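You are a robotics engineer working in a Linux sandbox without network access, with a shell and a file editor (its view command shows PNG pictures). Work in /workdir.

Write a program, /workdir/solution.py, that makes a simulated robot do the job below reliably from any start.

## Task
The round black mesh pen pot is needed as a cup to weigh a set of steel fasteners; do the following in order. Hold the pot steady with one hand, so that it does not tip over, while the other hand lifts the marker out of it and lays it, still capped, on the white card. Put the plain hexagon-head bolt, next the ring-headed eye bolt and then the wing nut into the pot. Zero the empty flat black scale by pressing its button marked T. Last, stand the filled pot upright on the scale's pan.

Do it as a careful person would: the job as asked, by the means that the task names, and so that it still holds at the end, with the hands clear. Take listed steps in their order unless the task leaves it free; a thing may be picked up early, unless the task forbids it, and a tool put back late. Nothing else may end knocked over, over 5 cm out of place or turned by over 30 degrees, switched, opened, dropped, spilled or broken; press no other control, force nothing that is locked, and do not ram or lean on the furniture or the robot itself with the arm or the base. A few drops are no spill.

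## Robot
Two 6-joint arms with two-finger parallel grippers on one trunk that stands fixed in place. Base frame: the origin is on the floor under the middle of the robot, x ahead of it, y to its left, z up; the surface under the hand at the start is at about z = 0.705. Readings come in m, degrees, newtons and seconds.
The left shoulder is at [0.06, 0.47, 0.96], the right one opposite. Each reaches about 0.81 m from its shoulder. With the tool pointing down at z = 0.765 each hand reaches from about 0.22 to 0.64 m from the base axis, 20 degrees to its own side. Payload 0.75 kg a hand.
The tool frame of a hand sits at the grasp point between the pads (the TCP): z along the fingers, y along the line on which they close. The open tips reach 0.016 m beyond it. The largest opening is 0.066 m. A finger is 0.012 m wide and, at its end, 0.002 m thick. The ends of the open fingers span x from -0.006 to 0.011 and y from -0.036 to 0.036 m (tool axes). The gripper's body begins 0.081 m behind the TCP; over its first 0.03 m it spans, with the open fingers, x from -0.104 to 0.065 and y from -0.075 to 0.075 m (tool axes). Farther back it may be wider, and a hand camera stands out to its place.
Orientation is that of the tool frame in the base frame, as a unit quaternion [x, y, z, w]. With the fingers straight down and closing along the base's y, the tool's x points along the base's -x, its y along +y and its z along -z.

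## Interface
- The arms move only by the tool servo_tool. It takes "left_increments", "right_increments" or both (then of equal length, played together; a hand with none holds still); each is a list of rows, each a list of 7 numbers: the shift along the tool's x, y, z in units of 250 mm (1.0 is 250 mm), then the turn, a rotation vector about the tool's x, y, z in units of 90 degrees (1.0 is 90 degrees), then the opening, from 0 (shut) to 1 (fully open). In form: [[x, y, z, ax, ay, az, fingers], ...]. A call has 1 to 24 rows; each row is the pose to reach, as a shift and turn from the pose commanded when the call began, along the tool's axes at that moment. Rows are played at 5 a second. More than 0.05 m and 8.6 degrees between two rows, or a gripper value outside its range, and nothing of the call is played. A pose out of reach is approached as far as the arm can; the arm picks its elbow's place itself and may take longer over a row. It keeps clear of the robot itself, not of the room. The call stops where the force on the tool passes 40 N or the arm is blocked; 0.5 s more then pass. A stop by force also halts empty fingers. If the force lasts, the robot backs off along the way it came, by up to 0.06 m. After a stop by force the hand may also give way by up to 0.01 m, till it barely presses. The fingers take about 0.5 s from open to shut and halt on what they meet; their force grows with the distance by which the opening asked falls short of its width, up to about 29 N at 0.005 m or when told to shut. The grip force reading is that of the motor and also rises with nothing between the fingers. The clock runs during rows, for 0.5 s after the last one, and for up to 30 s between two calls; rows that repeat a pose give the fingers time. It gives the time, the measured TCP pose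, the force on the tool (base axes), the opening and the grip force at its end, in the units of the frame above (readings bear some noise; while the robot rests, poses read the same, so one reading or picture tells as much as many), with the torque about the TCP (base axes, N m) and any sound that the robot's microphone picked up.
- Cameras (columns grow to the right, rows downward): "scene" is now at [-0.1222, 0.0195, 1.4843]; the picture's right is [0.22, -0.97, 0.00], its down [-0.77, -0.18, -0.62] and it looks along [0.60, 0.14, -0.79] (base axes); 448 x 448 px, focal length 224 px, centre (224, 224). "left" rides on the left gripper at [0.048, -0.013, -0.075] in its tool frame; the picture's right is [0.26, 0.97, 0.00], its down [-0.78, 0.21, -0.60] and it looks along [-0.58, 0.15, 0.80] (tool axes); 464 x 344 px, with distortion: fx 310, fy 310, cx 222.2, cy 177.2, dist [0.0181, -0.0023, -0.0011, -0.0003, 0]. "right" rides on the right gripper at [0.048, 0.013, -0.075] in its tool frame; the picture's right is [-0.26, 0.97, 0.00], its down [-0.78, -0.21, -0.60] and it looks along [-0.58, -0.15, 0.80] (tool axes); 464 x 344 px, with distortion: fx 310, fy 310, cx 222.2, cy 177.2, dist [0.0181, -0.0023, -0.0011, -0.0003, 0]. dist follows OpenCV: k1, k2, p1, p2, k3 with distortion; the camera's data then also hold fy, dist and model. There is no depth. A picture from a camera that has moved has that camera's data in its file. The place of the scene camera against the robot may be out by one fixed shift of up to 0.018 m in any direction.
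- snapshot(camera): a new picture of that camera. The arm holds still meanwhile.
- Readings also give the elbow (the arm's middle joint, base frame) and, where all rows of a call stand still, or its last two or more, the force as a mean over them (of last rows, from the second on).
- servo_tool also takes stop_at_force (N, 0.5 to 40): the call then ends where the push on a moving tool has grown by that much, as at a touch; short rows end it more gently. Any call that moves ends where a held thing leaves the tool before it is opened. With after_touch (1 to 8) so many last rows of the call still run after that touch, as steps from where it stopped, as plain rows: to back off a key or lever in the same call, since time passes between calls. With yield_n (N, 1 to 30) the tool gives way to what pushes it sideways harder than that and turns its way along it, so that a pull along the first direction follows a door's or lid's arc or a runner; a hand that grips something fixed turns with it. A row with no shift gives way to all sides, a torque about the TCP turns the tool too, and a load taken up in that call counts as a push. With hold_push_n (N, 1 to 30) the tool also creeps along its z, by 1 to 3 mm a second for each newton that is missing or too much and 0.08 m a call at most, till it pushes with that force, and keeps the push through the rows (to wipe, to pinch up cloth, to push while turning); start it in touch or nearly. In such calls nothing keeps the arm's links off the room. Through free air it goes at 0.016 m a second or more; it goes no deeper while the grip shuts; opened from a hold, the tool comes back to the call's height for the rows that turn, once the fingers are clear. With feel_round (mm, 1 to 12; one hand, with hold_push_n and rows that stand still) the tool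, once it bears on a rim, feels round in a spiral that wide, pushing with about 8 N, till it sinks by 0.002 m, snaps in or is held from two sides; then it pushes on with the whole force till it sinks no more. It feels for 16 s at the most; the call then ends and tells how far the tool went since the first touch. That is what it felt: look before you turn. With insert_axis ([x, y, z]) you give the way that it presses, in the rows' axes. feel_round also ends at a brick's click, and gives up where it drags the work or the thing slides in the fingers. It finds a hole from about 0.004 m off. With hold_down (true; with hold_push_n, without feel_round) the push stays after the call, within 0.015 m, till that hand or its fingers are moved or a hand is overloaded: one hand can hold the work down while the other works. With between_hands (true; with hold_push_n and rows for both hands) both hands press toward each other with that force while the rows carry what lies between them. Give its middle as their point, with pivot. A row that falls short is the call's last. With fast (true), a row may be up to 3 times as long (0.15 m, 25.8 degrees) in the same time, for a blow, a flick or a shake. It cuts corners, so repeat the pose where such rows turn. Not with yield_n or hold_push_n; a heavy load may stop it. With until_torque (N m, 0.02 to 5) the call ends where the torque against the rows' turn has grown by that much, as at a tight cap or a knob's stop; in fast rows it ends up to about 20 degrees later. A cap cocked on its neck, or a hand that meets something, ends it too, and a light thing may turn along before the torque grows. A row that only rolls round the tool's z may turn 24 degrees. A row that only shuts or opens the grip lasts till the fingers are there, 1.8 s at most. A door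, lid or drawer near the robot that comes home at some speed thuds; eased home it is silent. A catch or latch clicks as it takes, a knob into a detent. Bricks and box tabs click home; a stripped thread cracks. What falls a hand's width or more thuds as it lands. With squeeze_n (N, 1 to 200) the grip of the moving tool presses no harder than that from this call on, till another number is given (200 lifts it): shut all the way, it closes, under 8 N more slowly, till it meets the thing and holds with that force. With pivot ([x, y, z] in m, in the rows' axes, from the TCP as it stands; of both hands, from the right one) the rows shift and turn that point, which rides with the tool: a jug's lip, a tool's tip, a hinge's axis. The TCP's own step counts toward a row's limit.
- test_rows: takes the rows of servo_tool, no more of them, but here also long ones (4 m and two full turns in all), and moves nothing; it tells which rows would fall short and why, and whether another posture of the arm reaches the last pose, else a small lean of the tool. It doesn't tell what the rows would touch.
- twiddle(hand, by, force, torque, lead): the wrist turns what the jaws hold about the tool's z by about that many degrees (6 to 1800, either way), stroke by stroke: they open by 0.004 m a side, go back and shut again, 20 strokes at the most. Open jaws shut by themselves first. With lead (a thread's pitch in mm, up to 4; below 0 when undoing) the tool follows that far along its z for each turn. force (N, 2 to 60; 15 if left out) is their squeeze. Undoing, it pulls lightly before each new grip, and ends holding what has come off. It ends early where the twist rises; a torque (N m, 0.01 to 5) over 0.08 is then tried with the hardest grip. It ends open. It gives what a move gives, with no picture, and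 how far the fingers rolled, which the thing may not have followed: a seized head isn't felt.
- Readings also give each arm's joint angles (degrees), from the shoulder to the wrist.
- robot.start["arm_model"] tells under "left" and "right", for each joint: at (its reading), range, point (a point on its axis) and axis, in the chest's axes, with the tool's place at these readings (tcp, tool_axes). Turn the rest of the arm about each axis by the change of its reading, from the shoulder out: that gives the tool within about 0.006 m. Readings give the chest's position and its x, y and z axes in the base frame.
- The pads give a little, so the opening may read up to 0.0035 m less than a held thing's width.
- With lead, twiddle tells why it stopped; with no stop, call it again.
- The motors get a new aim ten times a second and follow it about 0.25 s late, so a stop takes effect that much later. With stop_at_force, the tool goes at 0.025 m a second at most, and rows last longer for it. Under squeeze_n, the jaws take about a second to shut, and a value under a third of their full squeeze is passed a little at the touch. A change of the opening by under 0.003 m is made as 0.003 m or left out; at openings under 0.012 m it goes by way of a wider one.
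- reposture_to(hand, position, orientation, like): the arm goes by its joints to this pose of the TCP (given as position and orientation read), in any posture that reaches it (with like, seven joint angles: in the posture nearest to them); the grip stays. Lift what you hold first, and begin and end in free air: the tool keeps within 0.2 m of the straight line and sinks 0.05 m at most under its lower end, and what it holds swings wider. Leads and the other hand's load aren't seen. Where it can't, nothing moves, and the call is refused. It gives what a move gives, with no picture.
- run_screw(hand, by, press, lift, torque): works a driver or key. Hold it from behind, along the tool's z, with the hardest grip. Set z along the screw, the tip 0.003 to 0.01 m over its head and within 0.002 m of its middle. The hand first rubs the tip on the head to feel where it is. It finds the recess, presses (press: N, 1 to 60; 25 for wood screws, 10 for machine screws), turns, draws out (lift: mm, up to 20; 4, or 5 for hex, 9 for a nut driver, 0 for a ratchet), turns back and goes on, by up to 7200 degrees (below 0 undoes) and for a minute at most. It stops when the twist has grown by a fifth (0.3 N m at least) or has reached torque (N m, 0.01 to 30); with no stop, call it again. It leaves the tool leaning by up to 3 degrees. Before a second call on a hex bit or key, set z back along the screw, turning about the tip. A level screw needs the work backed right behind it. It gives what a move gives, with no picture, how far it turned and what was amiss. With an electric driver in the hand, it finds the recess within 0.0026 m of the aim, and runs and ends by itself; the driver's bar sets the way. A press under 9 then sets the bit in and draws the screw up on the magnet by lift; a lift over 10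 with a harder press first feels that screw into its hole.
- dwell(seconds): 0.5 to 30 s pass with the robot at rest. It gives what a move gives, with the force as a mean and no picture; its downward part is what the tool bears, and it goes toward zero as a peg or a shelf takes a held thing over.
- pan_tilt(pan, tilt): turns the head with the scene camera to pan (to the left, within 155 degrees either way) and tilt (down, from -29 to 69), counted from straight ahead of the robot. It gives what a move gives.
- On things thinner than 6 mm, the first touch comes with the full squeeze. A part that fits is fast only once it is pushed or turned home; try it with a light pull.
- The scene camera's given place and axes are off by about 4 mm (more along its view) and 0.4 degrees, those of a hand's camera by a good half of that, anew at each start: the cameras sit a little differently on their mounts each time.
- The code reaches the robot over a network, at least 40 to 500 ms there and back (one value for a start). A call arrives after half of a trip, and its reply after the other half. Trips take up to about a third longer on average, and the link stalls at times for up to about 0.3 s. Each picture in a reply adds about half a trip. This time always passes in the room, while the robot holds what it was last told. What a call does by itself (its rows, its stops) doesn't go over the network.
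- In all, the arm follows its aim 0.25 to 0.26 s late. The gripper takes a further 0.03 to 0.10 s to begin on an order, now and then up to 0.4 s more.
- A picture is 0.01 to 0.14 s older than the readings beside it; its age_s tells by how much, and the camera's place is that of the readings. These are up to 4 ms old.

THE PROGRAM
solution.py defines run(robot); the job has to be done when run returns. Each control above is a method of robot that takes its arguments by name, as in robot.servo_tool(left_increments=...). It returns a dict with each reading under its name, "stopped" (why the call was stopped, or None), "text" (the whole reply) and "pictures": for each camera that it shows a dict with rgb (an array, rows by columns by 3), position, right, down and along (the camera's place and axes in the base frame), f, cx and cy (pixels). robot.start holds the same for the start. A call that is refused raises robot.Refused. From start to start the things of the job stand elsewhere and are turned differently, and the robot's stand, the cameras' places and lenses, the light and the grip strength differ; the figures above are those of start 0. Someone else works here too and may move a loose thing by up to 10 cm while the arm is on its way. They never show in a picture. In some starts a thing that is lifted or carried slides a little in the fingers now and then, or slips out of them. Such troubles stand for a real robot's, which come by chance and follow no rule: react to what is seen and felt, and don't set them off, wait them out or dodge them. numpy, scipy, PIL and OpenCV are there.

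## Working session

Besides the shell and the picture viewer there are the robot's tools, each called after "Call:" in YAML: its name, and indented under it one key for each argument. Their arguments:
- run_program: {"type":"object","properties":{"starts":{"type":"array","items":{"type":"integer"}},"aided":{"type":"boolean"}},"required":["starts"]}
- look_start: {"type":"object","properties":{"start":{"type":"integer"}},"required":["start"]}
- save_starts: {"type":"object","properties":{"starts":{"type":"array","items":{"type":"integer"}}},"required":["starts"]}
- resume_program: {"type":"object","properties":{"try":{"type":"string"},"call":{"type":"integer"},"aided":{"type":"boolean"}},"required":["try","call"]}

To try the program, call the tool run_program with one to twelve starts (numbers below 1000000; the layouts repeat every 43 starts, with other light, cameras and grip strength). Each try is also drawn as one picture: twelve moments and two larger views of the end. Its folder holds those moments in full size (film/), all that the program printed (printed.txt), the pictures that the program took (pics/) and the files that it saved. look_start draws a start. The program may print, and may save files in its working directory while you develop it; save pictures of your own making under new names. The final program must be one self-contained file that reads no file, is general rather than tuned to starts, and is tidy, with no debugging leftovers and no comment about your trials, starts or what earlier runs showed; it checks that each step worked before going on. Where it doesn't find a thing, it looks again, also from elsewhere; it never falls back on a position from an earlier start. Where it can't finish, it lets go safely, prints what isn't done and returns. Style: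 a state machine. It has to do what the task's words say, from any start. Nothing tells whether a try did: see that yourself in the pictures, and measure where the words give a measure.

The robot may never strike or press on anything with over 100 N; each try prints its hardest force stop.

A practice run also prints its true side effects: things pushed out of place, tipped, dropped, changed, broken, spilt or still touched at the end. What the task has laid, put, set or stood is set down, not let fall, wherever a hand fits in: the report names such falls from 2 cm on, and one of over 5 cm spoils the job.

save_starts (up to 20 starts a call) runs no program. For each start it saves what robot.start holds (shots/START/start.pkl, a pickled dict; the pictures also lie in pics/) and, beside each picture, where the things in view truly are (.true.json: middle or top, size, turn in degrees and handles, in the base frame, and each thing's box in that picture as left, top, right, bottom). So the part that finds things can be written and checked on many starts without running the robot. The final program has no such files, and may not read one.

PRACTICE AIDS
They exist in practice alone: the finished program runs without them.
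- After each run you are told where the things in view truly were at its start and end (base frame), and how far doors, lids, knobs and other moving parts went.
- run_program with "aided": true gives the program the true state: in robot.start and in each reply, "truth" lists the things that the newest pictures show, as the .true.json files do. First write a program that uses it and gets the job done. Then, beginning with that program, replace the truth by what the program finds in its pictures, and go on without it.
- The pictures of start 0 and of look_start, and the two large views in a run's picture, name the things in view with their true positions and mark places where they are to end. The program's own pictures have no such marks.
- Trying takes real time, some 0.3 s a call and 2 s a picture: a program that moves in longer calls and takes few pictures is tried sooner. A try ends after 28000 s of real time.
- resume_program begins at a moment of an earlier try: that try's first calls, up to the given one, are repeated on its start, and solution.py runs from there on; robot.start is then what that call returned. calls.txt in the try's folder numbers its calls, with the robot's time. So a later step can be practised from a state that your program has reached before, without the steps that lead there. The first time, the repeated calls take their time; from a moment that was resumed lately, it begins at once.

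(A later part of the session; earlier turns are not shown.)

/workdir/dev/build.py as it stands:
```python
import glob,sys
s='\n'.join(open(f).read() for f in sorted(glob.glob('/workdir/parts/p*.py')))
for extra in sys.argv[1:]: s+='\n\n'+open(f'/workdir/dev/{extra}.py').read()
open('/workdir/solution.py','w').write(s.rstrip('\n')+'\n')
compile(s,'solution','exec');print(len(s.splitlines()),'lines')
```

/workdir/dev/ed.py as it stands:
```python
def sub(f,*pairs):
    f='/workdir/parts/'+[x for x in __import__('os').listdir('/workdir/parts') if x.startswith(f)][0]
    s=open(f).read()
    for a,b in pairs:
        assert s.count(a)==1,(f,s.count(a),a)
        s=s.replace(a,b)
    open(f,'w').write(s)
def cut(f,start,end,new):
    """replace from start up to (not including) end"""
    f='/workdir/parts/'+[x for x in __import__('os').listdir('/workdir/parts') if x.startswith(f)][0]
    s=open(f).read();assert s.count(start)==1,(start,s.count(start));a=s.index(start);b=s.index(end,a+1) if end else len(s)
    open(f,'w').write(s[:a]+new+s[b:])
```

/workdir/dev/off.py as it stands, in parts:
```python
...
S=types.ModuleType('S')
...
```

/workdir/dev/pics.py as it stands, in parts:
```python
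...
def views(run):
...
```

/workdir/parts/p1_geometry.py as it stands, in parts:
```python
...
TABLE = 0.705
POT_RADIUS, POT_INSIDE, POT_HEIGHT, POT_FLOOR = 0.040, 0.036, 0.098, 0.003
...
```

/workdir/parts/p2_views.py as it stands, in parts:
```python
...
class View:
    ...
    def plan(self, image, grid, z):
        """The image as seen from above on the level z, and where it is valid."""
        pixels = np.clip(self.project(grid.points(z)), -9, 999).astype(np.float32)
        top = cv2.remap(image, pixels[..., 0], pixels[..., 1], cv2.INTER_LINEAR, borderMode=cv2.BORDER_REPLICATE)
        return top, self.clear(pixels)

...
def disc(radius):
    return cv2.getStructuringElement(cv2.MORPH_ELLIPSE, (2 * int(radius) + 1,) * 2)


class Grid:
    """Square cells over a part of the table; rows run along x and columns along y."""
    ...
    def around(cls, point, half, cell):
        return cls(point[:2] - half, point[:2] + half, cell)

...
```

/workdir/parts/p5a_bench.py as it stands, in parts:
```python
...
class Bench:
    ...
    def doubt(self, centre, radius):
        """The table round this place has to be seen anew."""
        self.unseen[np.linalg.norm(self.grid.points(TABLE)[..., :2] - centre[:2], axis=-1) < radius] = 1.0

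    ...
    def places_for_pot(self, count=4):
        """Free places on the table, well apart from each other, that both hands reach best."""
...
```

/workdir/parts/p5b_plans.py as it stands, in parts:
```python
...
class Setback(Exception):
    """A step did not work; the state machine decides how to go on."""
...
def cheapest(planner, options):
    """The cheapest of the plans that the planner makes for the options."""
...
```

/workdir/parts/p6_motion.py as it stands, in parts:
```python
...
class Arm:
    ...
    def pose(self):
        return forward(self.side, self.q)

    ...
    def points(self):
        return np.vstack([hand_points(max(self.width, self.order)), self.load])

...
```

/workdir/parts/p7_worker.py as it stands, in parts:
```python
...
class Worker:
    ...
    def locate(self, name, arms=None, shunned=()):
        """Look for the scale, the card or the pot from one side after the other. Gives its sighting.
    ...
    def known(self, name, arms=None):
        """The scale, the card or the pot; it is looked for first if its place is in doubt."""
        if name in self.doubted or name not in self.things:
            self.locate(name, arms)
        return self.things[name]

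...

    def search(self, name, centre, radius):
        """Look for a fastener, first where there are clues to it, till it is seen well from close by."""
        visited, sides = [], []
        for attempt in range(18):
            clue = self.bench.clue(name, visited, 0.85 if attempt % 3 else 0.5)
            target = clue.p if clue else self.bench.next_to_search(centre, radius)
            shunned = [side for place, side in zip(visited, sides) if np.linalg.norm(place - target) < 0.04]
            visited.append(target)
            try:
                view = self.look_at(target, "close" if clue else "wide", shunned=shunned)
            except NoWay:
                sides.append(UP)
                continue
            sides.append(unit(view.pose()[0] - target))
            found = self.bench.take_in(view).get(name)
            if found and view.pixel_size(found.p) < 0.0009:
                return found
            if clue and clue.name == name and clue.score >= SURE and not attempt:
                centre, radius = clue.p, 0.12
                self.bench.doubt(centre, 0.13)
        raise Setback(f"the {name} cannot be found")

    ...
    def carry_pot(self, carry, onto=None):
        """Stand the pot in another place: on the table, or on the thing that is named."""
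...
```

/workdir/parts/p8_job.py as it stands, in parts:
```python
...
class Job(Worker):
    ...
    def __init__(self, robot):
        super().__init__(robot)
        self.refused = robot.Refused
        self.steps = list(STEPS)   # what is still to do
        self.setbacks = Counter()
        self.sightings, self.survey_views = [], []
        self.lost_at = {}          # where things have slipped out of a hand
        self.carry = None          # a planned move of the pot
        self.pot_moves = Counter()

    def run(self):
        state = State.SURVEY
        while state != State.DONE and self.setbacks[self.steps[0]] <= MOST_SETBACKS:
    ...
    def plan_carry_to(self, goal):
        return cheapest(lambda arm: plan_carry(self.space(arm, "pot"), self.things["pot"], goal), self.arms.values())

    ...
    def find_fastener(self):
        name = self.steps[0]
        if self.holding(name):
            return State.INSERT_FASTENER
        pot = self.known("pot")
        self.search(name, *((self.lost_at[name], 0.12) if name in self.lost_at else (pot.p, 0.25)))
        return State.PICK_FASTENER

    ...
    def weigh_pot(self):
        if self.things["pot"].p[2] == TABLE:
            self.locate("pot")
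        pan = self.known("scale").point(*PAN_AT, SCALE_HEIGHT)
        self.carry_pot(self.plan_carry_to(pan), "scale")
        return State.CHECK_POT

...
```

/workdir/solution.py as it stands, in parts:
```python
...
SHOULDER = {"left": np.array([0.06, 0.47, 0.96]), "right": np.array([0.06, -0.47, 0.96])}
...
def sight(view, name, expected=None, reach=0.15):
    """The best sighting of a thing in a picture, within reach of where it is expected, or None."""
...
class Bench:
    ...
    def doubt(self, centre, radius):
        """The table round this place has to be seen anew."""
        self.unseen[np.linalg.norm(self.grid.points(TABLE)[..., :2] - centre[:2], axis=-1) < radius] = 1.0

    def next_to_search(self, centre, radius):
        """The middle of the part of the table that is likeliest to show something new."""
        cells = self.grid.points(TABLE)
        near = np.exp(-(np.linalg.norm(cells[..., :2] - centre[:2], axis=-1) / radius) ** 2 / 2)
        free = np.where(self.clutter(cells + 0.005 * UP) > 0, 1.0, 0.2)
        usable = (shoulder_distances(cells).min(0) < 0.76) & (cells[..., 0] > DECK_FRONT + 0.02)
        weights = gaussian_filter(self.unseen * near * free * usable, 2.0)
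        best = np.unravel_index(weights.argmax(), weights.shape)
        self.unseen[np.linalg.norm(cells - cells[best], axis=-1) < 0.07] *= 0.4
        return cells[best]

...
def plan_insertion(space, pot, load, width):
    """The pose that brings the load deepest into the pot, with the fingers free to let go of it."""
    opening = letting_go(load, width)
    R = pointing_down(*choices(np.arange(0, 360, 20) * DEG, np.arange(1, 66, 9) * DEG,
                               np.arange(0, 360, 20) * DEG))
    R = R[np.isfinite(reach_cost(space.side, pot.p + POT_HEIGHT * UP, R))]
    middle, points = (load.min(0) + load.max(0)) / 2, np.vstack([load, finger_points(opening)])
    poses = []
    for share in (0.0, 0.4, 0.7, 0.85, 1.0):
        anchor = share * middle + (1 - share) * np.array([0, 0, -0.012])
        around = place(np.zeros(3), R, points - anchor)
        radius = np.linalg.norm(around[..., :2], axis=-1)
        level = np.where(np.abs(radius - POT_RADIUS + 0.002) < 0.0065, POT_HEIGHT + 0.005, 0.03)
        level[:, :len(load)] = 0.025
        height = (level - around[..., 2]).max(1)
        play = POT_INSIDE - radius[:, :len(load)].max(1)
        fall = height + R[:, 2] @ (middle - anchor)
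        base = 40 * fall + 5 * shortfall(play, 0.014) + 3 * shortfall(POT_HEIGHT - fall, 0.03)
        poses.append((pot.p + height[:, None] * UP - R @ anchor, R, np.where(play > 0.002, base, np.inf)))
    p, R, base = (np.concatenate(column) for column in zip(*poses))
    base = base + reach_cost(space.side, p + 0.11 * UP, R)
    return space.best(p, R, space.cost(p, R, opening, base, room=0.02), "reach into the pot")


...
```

```bash
cd /workdir/dev; cat > e8.py <<'E'
from ed import *
s=open('/workdir/parts/p4a_fasteners.py').read()
open('/workdir/parts/p4a_fasteners.py','w').write(s.rstrip('\n')+'''


def covered_floor(view, pot):
    """The share of the pot's plain floor that things in it cover, in a picture from above."""
    grid, level = Grid.around(pot.p, POT_INSIDE, 0.001), pot.p[2] + POT_FLOOR + 0.003
    top, valid = view.plan(np.log(view.shade + 0.02), grid, level)
    cells, eye = grid.points(level) - pot.p, view.pose()[0] - pot.p
    at_rim = cells + (eye - cells) * (POT_HEIGHT - cells[..., 2:]) / (eye[2] - cells[..., 2:])
    floor = valid & (np.maximum(level_distance(cells, 0), level_distance(at_rim, 0) - 0.004) < POT_INSIDE - 0.005)
    rough = cv2.morphologyEx(top, cv2.MORPH_GRADIENT, disc(1)) > 0.07
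    covered = cv2.morphologyEx(rough.astype(np.uint8), cv2.MORPH_CLOSE, disc(2))[floor]
    return covered.mean() if len(covered) > 2000 else None
''')
sub('p7',('''    def search(self, name, centre, radius):''','''    def search(self, name, centre, radius, looks=18):'''),
('for attempt in range(18):','for attempt in range(looks):'))
sub('p8',('''        self.pot_moves = Counter()

''','''        self.pot_moves = Counter()
        self.covered = 0.0         # the share of the pot's floor that was covered after the last fastener

'''),
('''        pot = self.known("pot")
        self.search(name, *((self.lost_at[name], 0.12) if name in self.lost_at else (pot.p, 0.25)))
''','''        pot, lost_at = self.known("pot"), self.lost_at.get(name)
        if lost_at is None:
            self.search(name, pot.p, 0.25)
        elif level_distance(lost_at, pot.p) < 0.07 and lost_at[2] > TABLE + 0.05 and self.pot_has_gained(name):
            return self.count_in(name)
        else:
            self.search(name, lost_at, 0.12)
'''),
('''        name = self.steps[0]
        self.locate("pot")
        if name in self.things:
            raise Setback(f"the {name} lies beside the pot")
        self.bench.potted.append(name)
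''','''        """A fastener that was let go in the pot may be hidden by the others; then it must not lie round it."""
        name = self.steps[0]
        if not self.pot_has_gained(name):
            self.bench.doubt(self.things["pot"].p, 0.18)
            with suppress(Setback):
                self.search(name, self.things["pot"].p, 0.1, 6)
            if name in self.things or not self.bench.potted:
                raise Setback(f"the {name} is not in the pot")
        return self.count_in(name)

    def pot_has_gained(self, name):
        """Whether more of the pot's floor is covered than before, and the fastener is not seen on the table."""
        sighting = self.locate("pot")
        covered = covered_floor(sighting.view, sighting.thing)
        gained = covered is not None and covered > self.covered + 0.035 and name not in self.things
        self.covered = covered if gained else self.covered
        return gained

    def count_in(self, name):
        self.bench.potted.append(name)
'''),
('''        self.carry_pot(self.plan_carry_to(pan), "scale")
''','''        try:
            carry = self.plan_carry_to(pan)
        except NoWay:
            self.carry_pot(cheapest(self.plan_carry_to, self.bench.places_for_pot()))
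            raise
        self.carry_pot(carry, "scale")
'''))
E
python3 e8.py; sed -n 60,251p ../parts/p1_geometry.py
```

```text
                 [[-0.106, -0.030, -0.150], [-0.040, 0.030, -0.079]],
                 [[0.030, -0.028, -0.098], [0.066, 0.028, -0.068]],
                 [[-0.045, -0.035, -0.225], [0.035, 0.035, -0.135]]])
LINK_RADIUS = 0.04
CAMERA_AT = {"left": np.array([0.048, -0.013, -0.075]), "right": np.array([0.048, 0.013, -0.075])}


# ---------------------------------------------------------------------------------------------
# Geometry; the functions take single values or whole arrays of candidates
# ---------------------------------------------------------------------------------------------

def unit(v):
    v = np.asarray(v, float)
    return v / np.maximum(np.linalg.norm(v, axis=-1, keepdims=True), 1e-12)


def dot(a, b):
    return (a * b).sum(-1)


def heading(angle):
    return np.stack([np.cos(angle), np.sin(angle), np.zeros_like(angle, float)], -1)


def turn(axis, angle):
    """Rotation matrices about the x (0), y (1) or z (2) axis."""
    angle = np.asarray(angle, float)
    i, j = (axis + 1) % 3, (axis + 2) % 3
    R = np.zeros(angle.shape + (3, 3))
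    R[..., axis, axis] = 1
    R[..., i, i] = R[..., j, j] = np.cos(angle)
    R[..., j, i] = np.sin(angle)
    R[..., i, j] = -np.sin(angle)
    return R


def spin(vector):
    return Rotation.from_rotvec(vector).as_matrix()


def spin_of(R):
    return Rotation.from_matrix(R).as_rotvec()


def flip(R):
    return np.swapaxes(R, -1, -2)


def apply(R, v):
    return np.einsum("...ij,...j->...i", R, v)


def place(p, R, points):
    """Points given in the frames (p, R), in the base frame."""
    return points @ flip(R) + np.asarray(p)[..., None, :]


def tool_frame(z, y):
    """Tool axes with the fingers along z, closing as nearly along y as that allows."""
    z = unit(z)
    y = unit(y - z * dot(y, z)[..., None])
    return np.stack([np.cross(y, z), y, z], -1)


def choices(*values):
    """Every combination of the values, as one array for each of them."""
    return [a.ravel() for a in np.meshgrid(*values, indexing="ij")]


def pointing_down(yaw, lean, azimuth):
    """Tool axes with the fingers down, turned by yaw and then leant about a level axis."""
    return spin(lean[:, None] * heading(azimuth)) @ turn(2, yaw) @ np.diag([-1.0, 1.0, -1.0])


def arm_points(side, q):
    """Elbow, wrist, TCP and tool axes at the joint angles q."""
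    q = np.moveaxis(np.asarray(q, float), -1, 0)
    waist = turn(2, q[0])
    elbow = SHOULDER[side] + UPPER_ARM * (waist @ turn(1, q[1] + UPPER_BEND))[..., 2]
    forearm = waist @ turn(1, q[1] + q[2])
    wrist = elbow + FOREARM * forearm[..., 2]
    R = forearm @ turn(2, q[3]) @ turn(1, q[4]) @ turn(2, q[5])
    return elbow, wrist, wrist + HAND * R[..., 2], R


def forward(side, q):
    return arm_points(side, q)[2:]


def inverse(side, p, R):
    """Joint angles for a tool pose, with the elbow up; out of reach they stretch toward it."""
    w = p - HAND * R[..., 2] - SHOULDER[side]
    bend = np.arccos(np.clip((dot(w, w) - UPPER_ARM ** 2 - FOREARM ** 2) / (2 * UPPER_ARM * FOREARM), -1, 1))
    waist = np.arctan2(w[..., 1], w[..., 0])
    upper = (np.arctan2(np.hypot(w[..., 0], w[..., 1]), w[..., 2])
             - np.arctan2(FOREARM * np.sin(bend), UPPER_ARM + FOREARM * np.cos(bend)))
    M = flip(turn(2, waist) @ turn(1, upper + bend)) @ R
    return np.stack([waist, upper - UPPER_BEND, bend + UPPER_BEND, np.arctan2(M[..., 1, 2], M[..., 0, 2]),
                     np.arccos(np.clip(M[..., 2, 2], -1, 1)), np.arctan2(M[..., 2, 1], -M[..., 2, 0])], -1)


def joint_margin(q):
    return np.minimum(q - JOINT_LOW, JOINT_HIGH - q).min(-1)


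def shoulder_distances(points):
    return np.array([np.linalg.norm(points[..., :2] - SHOULDER[side][:2], axis=-1) for side in SIDES])


def finger_corners(opening):
    """Corners of both fingers' sections in the tool frame: finger, section, corner, xyz."""
    return np.array([[[(x, sign * (y + opening / 2), s[0]) for x in s[1:3] for y in s[3:5]] for s in FINGER]
                     for sign in (-1, 1)])


def finger_points(opening):
    """Points that cover both fingers closely, in the tool frame."""
    corners = finger_corners(opening)
    corners = np.concatenate([corners, (corners[:, :, :2] + corners[:, :, 2:]) / 2], 2)
    return np.concatenate([corners, (corners[:, 1:] + corners[:, :-1]) / 2], 1).reshape(-1, 3)


def box_surface(low, high, spacing):
    axes = [np.linspace(a, b, int(np.ceil((b - a) / spacing)) + 1) for a, b in zip(low, high)]
    points = np.stack(choices(*axes), -1)
    return points[(np.isclose(points, low) | np.isclose(points, high)).any(1)]


BODY_POINTS = np.vstack([box_surface(low, high, 0.03) for low, high in BODY])


def hand_points(opening):
    return np.vstack([finger_corners(opening).reshape(-1, 3), BODY_POINTS])


# Obstacles are functions that give the distance from points to their surface.

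def box(p, R, low, high):
    middle, half = (np.add(low, high)) / 2, np.subtract(high, low) / 2

    def distance(points):
        d = np.abs((points - p) @ R - middle) - half
        return np.linalg.norm(np.maximum(d, 0), axis=-1) + np.minimum(d.max(-1), 0)
    return distance


def capsule(a, b, radius):
    def distance(points):
        along = np.clip((points - a) @ (b - a) / ((b - a) @ (b - a)), 0, 1)
        return np.linalg.norm(points - a - along[..., None] * (b - a), axis=-1) - radius
    return distance


def tube(foot, inner, outer, height):
    def distance(points):
        r = np.linalg.norm(points[..., :2] - foot[:2], axis=-1)
        aside, above = np.maximum(r - outer, inner - r), points[..., 2] - foot[2] - height
        return np.hypot(np.maximum(aside, 0), np.maximum(above, 0)) + np.minimum(np.maximum(aside, above), 0)
    return distance


def table_top(points):
    return points[..., 2] - TABLE


DECK = box(np.zeros(3), np.eye(3), (-0.3, -0.62, 0.7), (DECK_FRONT, 0.62, DECK_TOP))


def arm_obstacles(side, q, opening):
    elbow, wrist, p, R = arm_points(side, q)
    corners = finger_corners(opening)
    fingers = [corners[:, i:j + 1].reshape(-1, 3) for i, j in ((0, 2), (2, 4), (4, 7))]
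    return ([box(p, R, low, high) for low, high in BODY] + [box(p, R, f.min(0), f.max(0)) for f in fingers]
            + [capsule(SHOULDER[side], elbow, LINK_RADIUS), capsule(elbow, wrist, LINK_RADIUS)])


def gap(points, obstacles):
    """The least distance between each set of points and the obstacles."""
    return np.min([obstacle(points).min(-1) for obstacle in obstacles], axis=0)


def arm_gap(side, q, points, obstacles):
    """The least distance between the obstacles and the forearm with the given points of the hand."""
    elbow, wrist, p, R = arm_points(side, q)
    forearm = elbow[..., None, :] + np.linspace(0, 1, 7)[:, None] * (wrist - elbow)[..., None, :]
    return np.minimum(gap(place(p, R, points), obstacles), gap(forearm, obstacles) - LINK_RADIUS)


def shortfall(value, wanted):
    """A cost that is 0 where the value is as large as wanted and 1 where it is 0."""
    return np.maximum(1 - value / wanted, 0) ** 2
```

```bash
cd /workdir/dev; cat > e9.py <<'E'
from ed import *
sub('p1',('''def heading(angle):''','''def level_distance(a, b=0.0):
    return np.linalg.norm((a - b)[..., :2], axis=-1)


def heading(angle):'''),
('np.linalg.norm(points[..., :2] - SHOULDER[side][:2], axis=-1)','level_distance(points, SHOULDER[side])'),
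('r = np.linalg.norm(points[..., :2] - foot[:2], axis=-1)','r = level_distance(points, foot)'))
sub('p4a',('level_distance(cells, 0), level_distance(at_rim, 0)','level_distance(cells), level_distance(at_rim)'))
sub('p5a',('np.linalg.norm(self.grid.points(TABLE)[..., :2] - centre[:2], axis=-1)','level_distance(self.grid.points(TABLE), centre)'),
('np.linalg.norm(cells[..., :2] - centre[:2], axis=-1)','level_distance(cells, centre)'))
sub('p5b',('np.linalg.norm(around[..., :2], axis=-1)','level_distance(around)'))
sub('p8',('''            if name in self.things or not self.bench.potted:
                raise Setback(f"the {name} is not in the pot")''','''            if name in self.things:
                raise Setback(f"the {name} lies beside the pot")'''))
E
python3 e9.py; cd ..; python3 dev/build.py harness; python3 -c "import ast;ast.parse(open('solution.py').read())"; cd dev; python3 - <<'E'
from pics import *
V=views('012_start45')
for i,v in V.items():
    if v.stack[-1]=='check_fastener' and v.camera.name!='scene':print(S.covered_floor(v,S.sight(v,'pot',v.things['pot']).thing))
E
```

```text
2292 lines
0.26075358452817604
0.4666444296197465
0.6025341780593532
```

Call:
run_program:
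  starts: [52,54,5,6,11,15,18,21]
  aided: true

```text
start 52: the program ran to its end; ended at 580 s after 243 calls; force stops 0; side effects: none; picture: runs/013_start52/film.png
truly, at the start (base frame, m): pen pot middle [0.45, -0.05, 0.754], turned -90.0 degrees; test card middle [0.273, 0.011, 0.706], turned 85.0 degrees; eye bolt middle [0.399, -0.202, 0.709], turned -25.0 degrees; parts scale tare button middle [0.334, 0.125, 0.724], slid to -0.0 (shut 0.0, open 0.002); parts scale pan top [0.438, 0.18, 0.723], turned -90.0 degrees; marker cap middle [0.419, -0.05, 0.816], turned -180.0 degrees; parts scale middle [0.42, 0.18, 0.714], turned -90.0 degrees; scanner power key middle [0.498, -0.311, 0.775], slid to -0.0 (shut 0.0, open 0.002); scanner scan key middle [0.538, -0.311, 0.775], slid to -0.0 (shut 0.0, open 0.002)
truly, at the end (base frame, m): pen pot middle [0.438, 0.175, 0.772], turned -98.0 degrees; marker middle [0.28, 0.005, 0.716], turned -21.0 degrees; test card middle [0.274, 0.01, 0.706], turned 85.0 degrees; bolt middle [0.44, 0.18, 0.736], turned 24.0 degrees; eye bolt middle [0.439, 0.174, 0.754], turned 90.0 degrees; wing nut middle [0.439, 0.15, 0.745], turned 149.0 degrees; parts scale tare button middle [0.334, 0.125, 0.724], slid to -0.0 (shut 0.0, open 0.002); parts scale pan top [0.438, 0.18, 0.723], turned -90.0 degrees; lens shutter middle [0.607, -0.476, 0.742], slid to 0.0 (shut 0.0, open 0.034); parts scale middle [0.42, 0.18, 0.714], turned -90.0 degrees
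truly, parts that move: parts scale tare button slides from 0 (shut) to 2 (open) mm: -0 at the start, -0 to 2 on the way, -0 at the end; scanner power key slides from 0 (shut) to 2 (open) mm: -0 at the start, -0 to -0 on the way, -0 at the end; scanner scan key slides from 0 (shut) to 2 (open) mm: -0 at the start, -0 to -0 on the way, -0 at the end; battery latch turns from 0 (shut) to 90 (open) degrees: 0 at the start, 0 to 0 on the way, 0 at the end; laptop space key slides from 0 (shut) to 2 (open) mm: -0 at the start, -0 to -0 on the way, -0 at the end; laptop power key slides from 0 (shut) to 2 (open) mm: -0 at the start, -0 to -0 on the way, -0 at the end; laptop lid turns from 0 (shut) to 110 (open) degrees: 110.2 at the start, 110.2 to 110.2 on the way, 110.2 at the end; laptop escape key slides from 0 (shut) to 2 (open) mm: -0 at the start, -0 to -0 on the way, -0 at the end
The job is done.
calls 244 pics 49 cpu 64 moves 1

start 54: the program ran to its end; ended at 512 s after 240 calls; force stops 0; side effects: none; picture: runs/013_start54/film.png
truly, at the start (base frame, m): pen pot middle [0.495, 0.071, 0.754], turned -45.0 degrees; marker middle [0.487, 0.063, 0.768], turned -135.0 degrees; test card middle [0.38, -0.03, 0.706], turned 45.0 degrees; bolt middle [0.577, -0.198, 0.714], turned 66.0 degrees; eye bolt middle [0.542, -0.012, 0.709], turned 15.0 degrees; wing nut middle [0.602, 0.253, 0.715], turned 39.0 degrees; parts scale pan top [0.324, 0.225, 0.723], turned -45.0 degrees; marker cap middle [0.473, 0.049, 0.816], turned -135.0 degrees; parts scale middle [0.311, 0.212, 0.714], turned -45.0 degrees
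truly, at the end (base frame, m): pen pot middle [0.325, 0.226, 0.772], turned -45.0 degrees; marker middle [0.385, -0.025, 0.716], turned -59.0 degrees; test card middle [0.38, -0.03, 0.706], turned 45.0 degrees; bolt middle [0.319, 0.229, 0.735], turned 44.0 degrees; eye bolt middle [0.328, 0.228, 0.755], turned -70.0 degrees; wing nut middle [0.322, 0.198, 0.738], turned -17.0 degrees; parts scale tare button middle [0.289, 0.113, 0.724], slid to -0.0 (shut 0.0, open 0.002); parts scale pan top [0.324, 0.225, 0.723], turned -45.0 degrees; laptop space key middle [0.355, 0.561, 0.738], slid to -0.0 (shut 0.0, open 0.002); laptop middle [0.385, 0.553, 0.725], turned -42.0 degrees; laptop lid middle [0.533, 0.671, 0.872], turned to 110.2 degrees (shut 0.0, open 110.0); parts scale middle [0.311, 0.212, 0.714], turned -45.0 degrees
truly, parts that move: laptop space key slides from 0 (shut) to 2 (open) mm: -0 at the start, -0 to -0 on the way, -0 at the end; laptop enter key slides from 0 (shut) to 2 (open) mm: -0 at the start, -0 to -0 on the way, -0 at the end; laptop lid turns from 0 (shut) to 110 (open) degrees: 110.2 at the start, 110.2 to 110.2 on the way, 110.2 at the end; parts scale tare button slides from 0 (shut) to 2 (open) mm: -0 at the start, -0 to 2 on the way, -0 at the end; scanner power key slides from 0 (shut) to 2 (open) mm: -0 at the start, -0 to -0 on the way, -0 at the end; scanner scan key slides from 0 (shut) to 2 (open) mm: -0 at the start, -0 to -0 on the way, -0 at the end; battery latch turns from 0 (shut) to 90 (open) degrees: 0 at the start, 0 to 0 on the way, 0 at the end; laptop power key slides from 0 (shut) to 2 (open) mm: -0 at the start, -0 to -0 on the way, -0 at the end
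PICK_FASTENER: the bolt is not seen in its place
The job is done.
calls 241 pics 47 cpu 39 moves 0

start 5: the program ran to its end; ended at 579 s after 243 calls; force stops 0; side effects: none; picture: runs/013_start5/film.png
truly, at the start (base frame, m): pen pot middle [0.45, -0.05, 0.754], turned -90.0 degrees; marker middle [0.439, -0.05, 0.768], turned -180.0 degrees; test card middle [0.258, 0.015, 0.706], turned -90.0 degrees; bolt middle [0.272, -0.291, 0.714], turned -174.0 degrees; eye bolt middle [0.428, -0.15, 0.709], turned 19.0 degrees; wing nut middle [0.619, -0.105, 0.715], turned -55.0 degrees; parts scale tare button middle [0.334, 0.125, 0.724], slid to -0.0 (shut 0.0, open 0.002); parts scale pan top [0.438, 0.18, 0.723], turned -90.0 degrees; marker cap middle [0.419, -0.05, 0.816], turned -180.0 degrees; scanner power key middle [0.498, -0.311, 0.775], slid to -0.0 (shut 0.0, open 0.002); parts scale middle [0.42, 0.18, 0.714], turned -90.0 degrees; scanner scan key middle [0.538, -0.311, 0.775], slid to -0.0 (shut 0.0, open 0.002)
truly, at the end (base frame, m): pen pot middle [0.439, 0.173, 0.772], turned -92.0 degrees; marker middle [0.257, 0.011, 0.716], turned -15.0 degrees; test card middle [0.259, 0.018, 0.706], turned -90.0 degrees; bolt middle [0.444, 0.173, 0.736], turned 102.0 degrees; eye bolt middle [0.445, 0.175, 0.76], turned -9.0 degrees; wing nut middle [0.41, 0.178, 0.737], turned 80.0 degrees; parts scale tare button middle [0.334, 0.125, 0.724], slid to -0.0 (shut 0.0, open 0.002); parts scale pan top [0.438, 0.18, 0.723], turned -90.0 degrees; lens shutter middle [0.607, -0.476, 0.742], slid to 0.0 (shut 0.0, open 0.034); parts scale middle [0.42, 0.18, 0.714], turned -90.0 degrees; red scanner panel middle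 [0.62, -0.351, 0.755], turned -90.0 degrees
truly, parts that move: parts scale tare button slides from 0 (shut) to 2 (open) mm: -0 at the start, -0 to 1.6 on the way, -0 at the end; scanner power key slides from 0 (shut) to 2 (open) mm: -0 at the start, -0 to -0 on the way, -0 at the end; scanner scan key slides from 0 (shut) to 2 (open) mm: -0 at the start, -0 to -0 on the way, -0 at the end; laptop space key slides from 0 (shut) to 2 (open) mm: -0 at the start, -0 to -0 on the way, -0 at the end; battery latch turns from 0 (shut) to 90 (open) degrees: 0 at the start, 0 to 0 on the way, 0 at the end; laptop lid turns from 0 (shut) to 110 (open) degrees: 110.2 at the start, 110.2 to 110.2 on the way, 110.2 at the end; laptop power key slides from 0 (shut) to 2 (open) mm: -0 at the start, -0 to -0 on the way, -0 at the end; laptop enter key slides from 0 (shut) to 2 (open) mm: -0 at the start, -0 to -0 on the way, -0 at the end
PICK_FASTENER: the bolt is not seen in its place
The job is done.
calls 244 pics 54 cpu 48 moves 0

start 6: the program ran to its end; ended at 476 s after 235 calls; force stops 0; side effects: none; picture: runs/013_start6/film.png
truly, at the start (base frame, m): pen pot middle [0.45, -0.05, 0.754], turned -90.0 degrees; marker middle [0.439, -0.05, 0.768], turned -180.0 degrees; test card middle [0.244, -0.031, 0.706], turned 149.0 degrees; bolt middle [0.279, -0.151, 0.714], turned -51.0 degrees; eye bolt middle [0.525, -0.173, 0.709], turned -122.0 degrees; wing nut middle [0.517, 0.02, 0.715], turned 148.0 degrees; parts scale tare button middle [0.334, 0.125, 0.724], slid to -0.0 (shut 0.0, open 0.002); parts scale pan top [0.438, 0.18, 0.723], turned -90.0 degrees; marker cap middle [0.419, -0.05, 0.816], turned -180.0 degrees; parts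 scale middle [0.42, 0.18, 0.714], turned -90.0 degrees; scanner scan key middle [0.538, -0.311, 0.775], slid to -0.0 (shut 0.0, open 0.002); battery latch middle [0.705, -0.306, 0.811], turned to 0.0 degrees (shut 0.0, open 90.0)
truly, at the end (base frame, m): pen pot middle [0.44, 0.176, 0.772], turned -83.0 degrees; marker middle [0.242, -0.028, 0.716], turned 59.0 degrees; test card middle [0.243, -0.03, 0.706], turned 149.0 degrees; bolt middle [0.451, 0.18, 0.733], turned 85.0 degrees; eye bolt middle [0.442, 0.179, 0.754], turned -33.0 degrees; wing nut middle [0.431, 0.148, 0.737], turned -19.0 degrees; parts scale tare button middle [0.334, 0.125, 0.724], slid to -0.0 (shut 0.0, open 0.002); parts scale pan top [0.438, 0.18, 0.723], turned -90.0 degrees; lens shutter middle [0.607, -0.476, 0.742], slid to 0.0 (shut 0.0, open 0.034); parts scale middle [0.42, 0.18, 0.714], turned -90.0 degrees
truly, parts that move: parts scale tare button slides from 0 (shut) to 2 (open) mm: -0 at the start, -0 to 2 on the way, -0 at the end; scanner scan key slides from 0 (shut) to 2 (open) mm: -0 at the start, -0 to -0 on the way, -0 at the end; battery latch turns from 0 (shut) to 90 (open) degrees: 0 at the start, 0 to 0 on the way, 0 at the end; laptop space key slides from 0 (shut) to 2 (open) mm: -0 at the start, -0 to -0 on the way, -0 at the end; scanner power key slides from 0 (shut) to 2 (open) mm: -0 at the start, -0 to -0 on the way, -0 at the end; laptop lid turns from 0 (shut) to 110 (open) degrees: 110.2 at the start, 110.2 to 110.2 on the way, 110.2 at the end; laptop power key slides from 0 (shut) to 2 (open) mm: -0 at the start, -0 to -0 on the way, -0 at the end; laptop enter key slides from 0 (shut) to 2 (open) mm: -0 at the start, -0 to -0 on the way,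 -0 at the end
INSERT_FASTENER: the pot is not seen in its place
The job is done.
calls 236 pics 48 cpu 41 moves 0

start 11: the program ran to its end; ended at 473 s after 228 calls; force stops 0; side effects: none; picture: runs/013_start11/film.png
truly, at the start (base frame, m): pen pot middle [0.495, 0.071, 0.754], turned -45.0 degrees; marker middle [0.487, 0.063, 0.768], turned -135.0 degrees; test card middle [0.38, -0.03, 0.706], turned 45.0 degrees; bolt middle [0.577, -0.198, 0.714], turned 66.0 degrees; eye bolt middle [0.542, -0.012, 0.709], turned 15.0 degrees; wing nut middle [0.602, 0.253, 0.715], turned 39.0 degrees; parts scale pan top [0.324, 0.225, 0.723], turned -45.0 degrees; marker cap middle [0.473, 0.049, 0.816], turned -135.0 degrees; parts scale middle [0.311, 0.212, 0.714], turned -45.0 degrees; laptop enter key middle [0.482, 0.497, 0.738], slid to -0.0 (shut 0.0, open 0.002); laptop middle [0.385, 0.553, 0.725], turned -42.0 degrees; laptop space key middle [0.355, 0.561, 0.738], slid to -0.0 (shut 0.0, open 0.002)
truly, at the end (base frame, m): pen pot middle [0.323, 0.227, 0.772], turned -39.0 degrees; marker middle [0.384, -0.023, 0.716], turned 165.0 degrees; test card middle [0.384, -0.028, 0.706], turned 45.0 degrees; bolt middle [0.335, 0.229, 0.733], turned 104.0 degrees; eye bolt middle [0.322, 0.228, 0.755], turned -89.0 degrees; wing nut middle [0.309, 0.219, 0.737], turned 114.0 degrees; parts scale tare button middle [0.289, 0.113, 0.724], slid to -0.0 (shut 0.0, open 0.002); parts scale pan top [0.324, 0.225, 0.723], turned -45.0 degrees; laptop space key middle [0.355, 0.561, 0.738], slid to -0.0 (shut 0.0, open 0.002); laptop middle [0.385, 0.553, 0.725], turned -42.0 degrees; laptop enter key middle [0.482, 0.497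, 0.738], slid to -0.0 (shut 0.0, open 0.002); laptop lid middle [0.533, 0.671, 0.872], turned to 110.2 degrees (shut 0.0, open 110.0); parts scale middle [0.311, 0.212, 0.714], turned -45.0 degrees
truly, parts that move: laptop enter key slides from 0 (shut) to 2 (open) mm: -0 at the start, -0 to -0 on the way, -0 at the end; laptop space key slides from 0 (shut) to 2 (open) mm: -0 at the start, -0 to -0 on the way, -0 at the end; laptop lid turns from 0 (shut) to 110 (open) degrees: 110.2 at the start, 110.2 to 110.2 on the way, 110.2 at the end; parts scale tare button slides from 0 (shut) to 2 (open) mm: -0 at the start, -0 to 1.1 on the way, -0 at the end; scanner power key slides from 0 (shut) to 2 (open) mm: -0 at the start, -0 to -0 on the way, -0 at the end; scanner scan key slides from 0 (shut) to 2 (open) mm: -0 at the start, -0 to -0 on the way, -0 at the end; battery latch turns from 0 (shut) to 90 (open) degrees: 0 at the start, 0 to 0 on the way, 0 at the end; laptop escape key slides from 0 (shut) to 2 (open) mm: -0 at the start, -0 to -0 on the way, -0 at the end
The job is done.
calls 229 pics 44 cpu 40 moves 0

start 15: the program ran to its end; ended at 519 s after 249 calls; force stops 0; side effects: none; picture: runs/013_start15/film.png
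truly, at the start (base frame, m): pen pot middle [0.5, 0.05, 0.754], turned -90.0 degrees; test card middle [0.291, 0.049, 0.706], turned -14.0 degrees; bolt middle [0.292, -0.057, 0.714], turned 130.0 degrees; eye bolt middle [0.568, -0.062, 0.709], turned -129.0 degrees; wing nut middle [0.578, 0.129, 0.715], turned -8.0 degrees; parts scale tare button middle [0.384, 0.225, 0.724], slid to -0.0 (shut 0.0, open 0.002); parts scale pan top [0.488, 0.28, 0.723], turned -90.0 degrees; scanner power key middle [0.548, -0.211, 0.775], slid to -0.0 (shut 0.0, open 0.002); scanner scan key middle [0.588, -0.211, 0.775], slid to -0.0 (shut 0.0, open 0.002); parts scale middle [0.47, 0.28, 0.714], turned -90.0 degrees
truly, at the end (base frame, m): pen pot middle [0.491, 0.278, 0.772], turned -83.0 degrees; marker middle [0.296, 0.052, 0.716], turned 60.0 degrees; test card middle [0.291, 0.047, 0.706], turned -14.0 degrees; bolt middle [0.491, 0.271, 0.733], turned -105.0 degrees; eye bolt middle [0.491, 0.281, 0.754], turned -1.0 degrees; wing nut middle [0.462, 0.281, 0.746], turned -97.0 degrees; parts scale tare button middle [0.384, 0.225, 0.724], slid to -0.0 (shut 0.0, open 0.002); parts scale pan top [0.488, 0.28, 0.723], turned -90.0 degrees; parts scale middle [0.47, 0.28, 0.714], turned -90.0 degrees
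truly, parts that move: parts scale tare button slides from 0 (shut) to 2 (open) mm: -0 at the start, -0 to 1.3 on the way, -0 at the end; scanner power key slides from 0 (shut) to 2 (open) mm: -0 at the start, -0 to -0 on the way, -0 at the end; scanner scan key slides from 0 (shut) to 2 (open) mm: -0 at the start, -0 to -0 on the way, -0 at the end; battery latch turns from 0 (shut) to 90 (open) degrees: 0 at the start, 0 to 0 on the way, 0 at the end; laptop space key slides from 0 (shut) to 2 (open) mm: -0 at the start, -0 to -0 on the way, -0 at the end; laptop lid turns from 0 (shut) to 110 (open) degrees: 110.2 at the start, 110.2 to 110.2 on the way, 110.2 at the end
The job is done.
calls 250 pics 49 cpu 35 moves 0

start 18: the program ran to its end; ended at 511 s after 250 calls; force stops 0; side effects: none; picture: runs/013_start18/film.png
truly, at the start (base frame, m): pen pot middle [0.45, -0.05, 0.754], turned -90.0 degrees; marker middle [0.439, -0.05, 0.768], turned -180.0 degrees; test card middle [0.288, 0.0, 0.706], turned -9.0 degrees; bolt middle [0.289, -0.21, 0.714], turned -162.0 degrees; eye bolt middle [0.551, -0.153, 0.709], turned -139.0 degrees; wing nut middle [0.555, -0.074, 0.715], turned 89.0 degrees; parts scale tare button middle [0.334, 0.125, 0.724], slid to -0.0 (shut 0.0, open 0.002); parts scale pan top [0.438, 0.18, 0.723], turned -90.0 degrees; marker cap middle [0.419, -0.05, 0.816], turned -180.0 degrees; parts scale middle [0.42, 0.18, 0.714], turned -90.0 degrees; scanner power key middle [0.498, -0.311, 0.775], slid to -0.0 (shut 0.0, open 0.002)
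truly, at the end (base frame, m): pen pot middle [0.439, 0.177, 0.772], turned -102.0 degrees; marker middle [0.286, 0.005, 0.718], turned -162.0 degrees; test card middle [0.288, 0.002, 0.706], turned -9.0 degrees; bolt middle [0.44, 0.183, 0.736], turned 21.0 degrees; eye bolt middle [0.44, 0.177, 0.753], turned -73.0 degrees; wing nut middle [0.468, 0.179, 0.738], turned 82.0 degrees; parts scale tare button middle [0.334, 0.125, 0.724], slid to -0.0 (shut 0.0, open 0.002); parts scale pan top [0.438, 0.18, 0.723], turned -90.0 degrees; parts scale middle [0.42, 0.18, 0.714], turned -90.0 degrees; lens shutter middle [0.607, -0.476, 0.742], slid to 0.0 (shut 0.0, open 0.034)
truly, parts that move: parts scale tare button slides from 0 (shut) to 2 (open) mm: -0 at the start, -0 to 2 on the way, -0 at the end; scanner power key slides from 0 (shut) to 2 (open) mm: -0 at the start, -0 to -0 on the way, -0 at the end; scanner scan key slides from 0 (shut) to 2 (open) mm: -0 at the start, -0 to -0 on the way, -0 at the end; laptop space key slides from 0 (shut) to 2 (open) mm: -0 at the start, -0 to -0 on the way, -0 at the end; laptop lid turns from 0 (shut) to 110 (open) degrees: 110.2 at the start, 110.2 to 110.2 on the way, 110.2 at the end; battery latch turns from 0 (shut) to 90 (open) degrees: 0 at the start, 0 to 0 on the way, 0 at the end; laptop power key slides from 0 (shut) to 2 (open) mm: -0 at the start, -0 to -0 on the way, -0 at the end; lens shutter slides from 0 (shut) to 34 (open) mm: 0 at the start, 0 to 0 on the way, 0 at the end
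TAKE_MARKER: the left arm has stopped: out of reach
TAKE_MARKER: the left arm has stopped: out of reach
The job is done.
calls 251 pics 51 cpu 41 moves 0

start 21: the program ran to its end; ended at 771 s after 331 calls; force stops 0; side effects: none; picture: runs/013_start21/film.png
truly, at the start (base frame, m): pen pot middle [0.5, 0.1, 0.754], turned -90.0 degrees; marker middle [0.489, 0.1, 0.768], turned -180.0 degrees; test card middle [0.266, 0.172, 0.706], turned 2.0 degrees; bolt middle [0.268, 0.074, 0.714], turned -66.0 degrees; eye bolt middle [0.418, -0.125, 0.709], turned -117.0 degrees; wing nut middle [0.583, 0.135, 0.715], turned 127.0 degrees; parts scale pan top [0.488, 0.33, 0.723], turned -90.0 degrees; scanner power key middle [0.548, -0.161, 0.775], slid to -0.0 (shut 0.0, open 0.002); scanner scan key middle [0.588, -0.161, 0.775], slid to -0.0 (shut 0.0, open 0.002); parts scale middle [0.47, 0.33, 0.714], turned -90.0 degrees
truly, at the end (base frame, m): pen pot middle [0.486, 0.328, 0.772], turned -88.0 degrees; marker middle [0.278, 0.19, 0.716], turned 45.0 degrees; test card middle [0.266, 0.173, 0.706], turned 2.0 degrees; bolt middle [0.483, 0.334, 0.735], turned 32.0 degrees; eye bolt middle [0.487, 0.328, 0.753], turned 127.0 degrees; wing nut middle [0.484, 0.31, 0.738], turned 96.0 degrees; parts scale tare button middle [0.384, 0.275, 0.724], slid to -0.0 (shut 0.0, open 0.002); parts scale pan top [0.488, 0.33, 0.723], turned -90.0 degrees; parts scale middle [0.47, 0.33, 0.714], turned -90.0 degrees; marker cap middle [0.314, 0.153, 0.717], turned 45.0 degrees
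truly, parts that move: scanner power key slides from 0 (shut) to 2 (open) mm: -0 at the start, -0 to -0 on the way, -0 at the end; scanner scan key slides from 0 (shut) to 2 (open) mm: -0 at the start, -0 to -0 on the way, -0 at the end; parts scale tare button slides from 0 (shut) to 2 (open) mm: -0 at the start, -0 to 2 on the way, -0 at the end; battery latch turns from 0 (shut) to 90 (open) degrees: 0 at the start, 0 to 0 on the way, 0 at the end; laptop space key slides from 0 (shut) to 2 (open) mm: -0 at the start, -0 to -0 on the way, -0 at the end; laptop lid turns from 0 (shut) to 110 (open) degrees: 110.2 at the start, 110.2 to 110.2 on the way, 110.2 at the end; laptop enter key slides from 0 (shut) to 2 (open) mm: -0 at the start, -0 to -0 on the way, -0 at the end
SURVEY: too little was seen to calibrate the arms
PICK_FASTENER: the left arm has stopped: stopped in row 7 (left hand): the held thing left the tool; the commanded pose is now the measured one
The job is done.
calls 332 pics 73 cpu 83 moves 1
```

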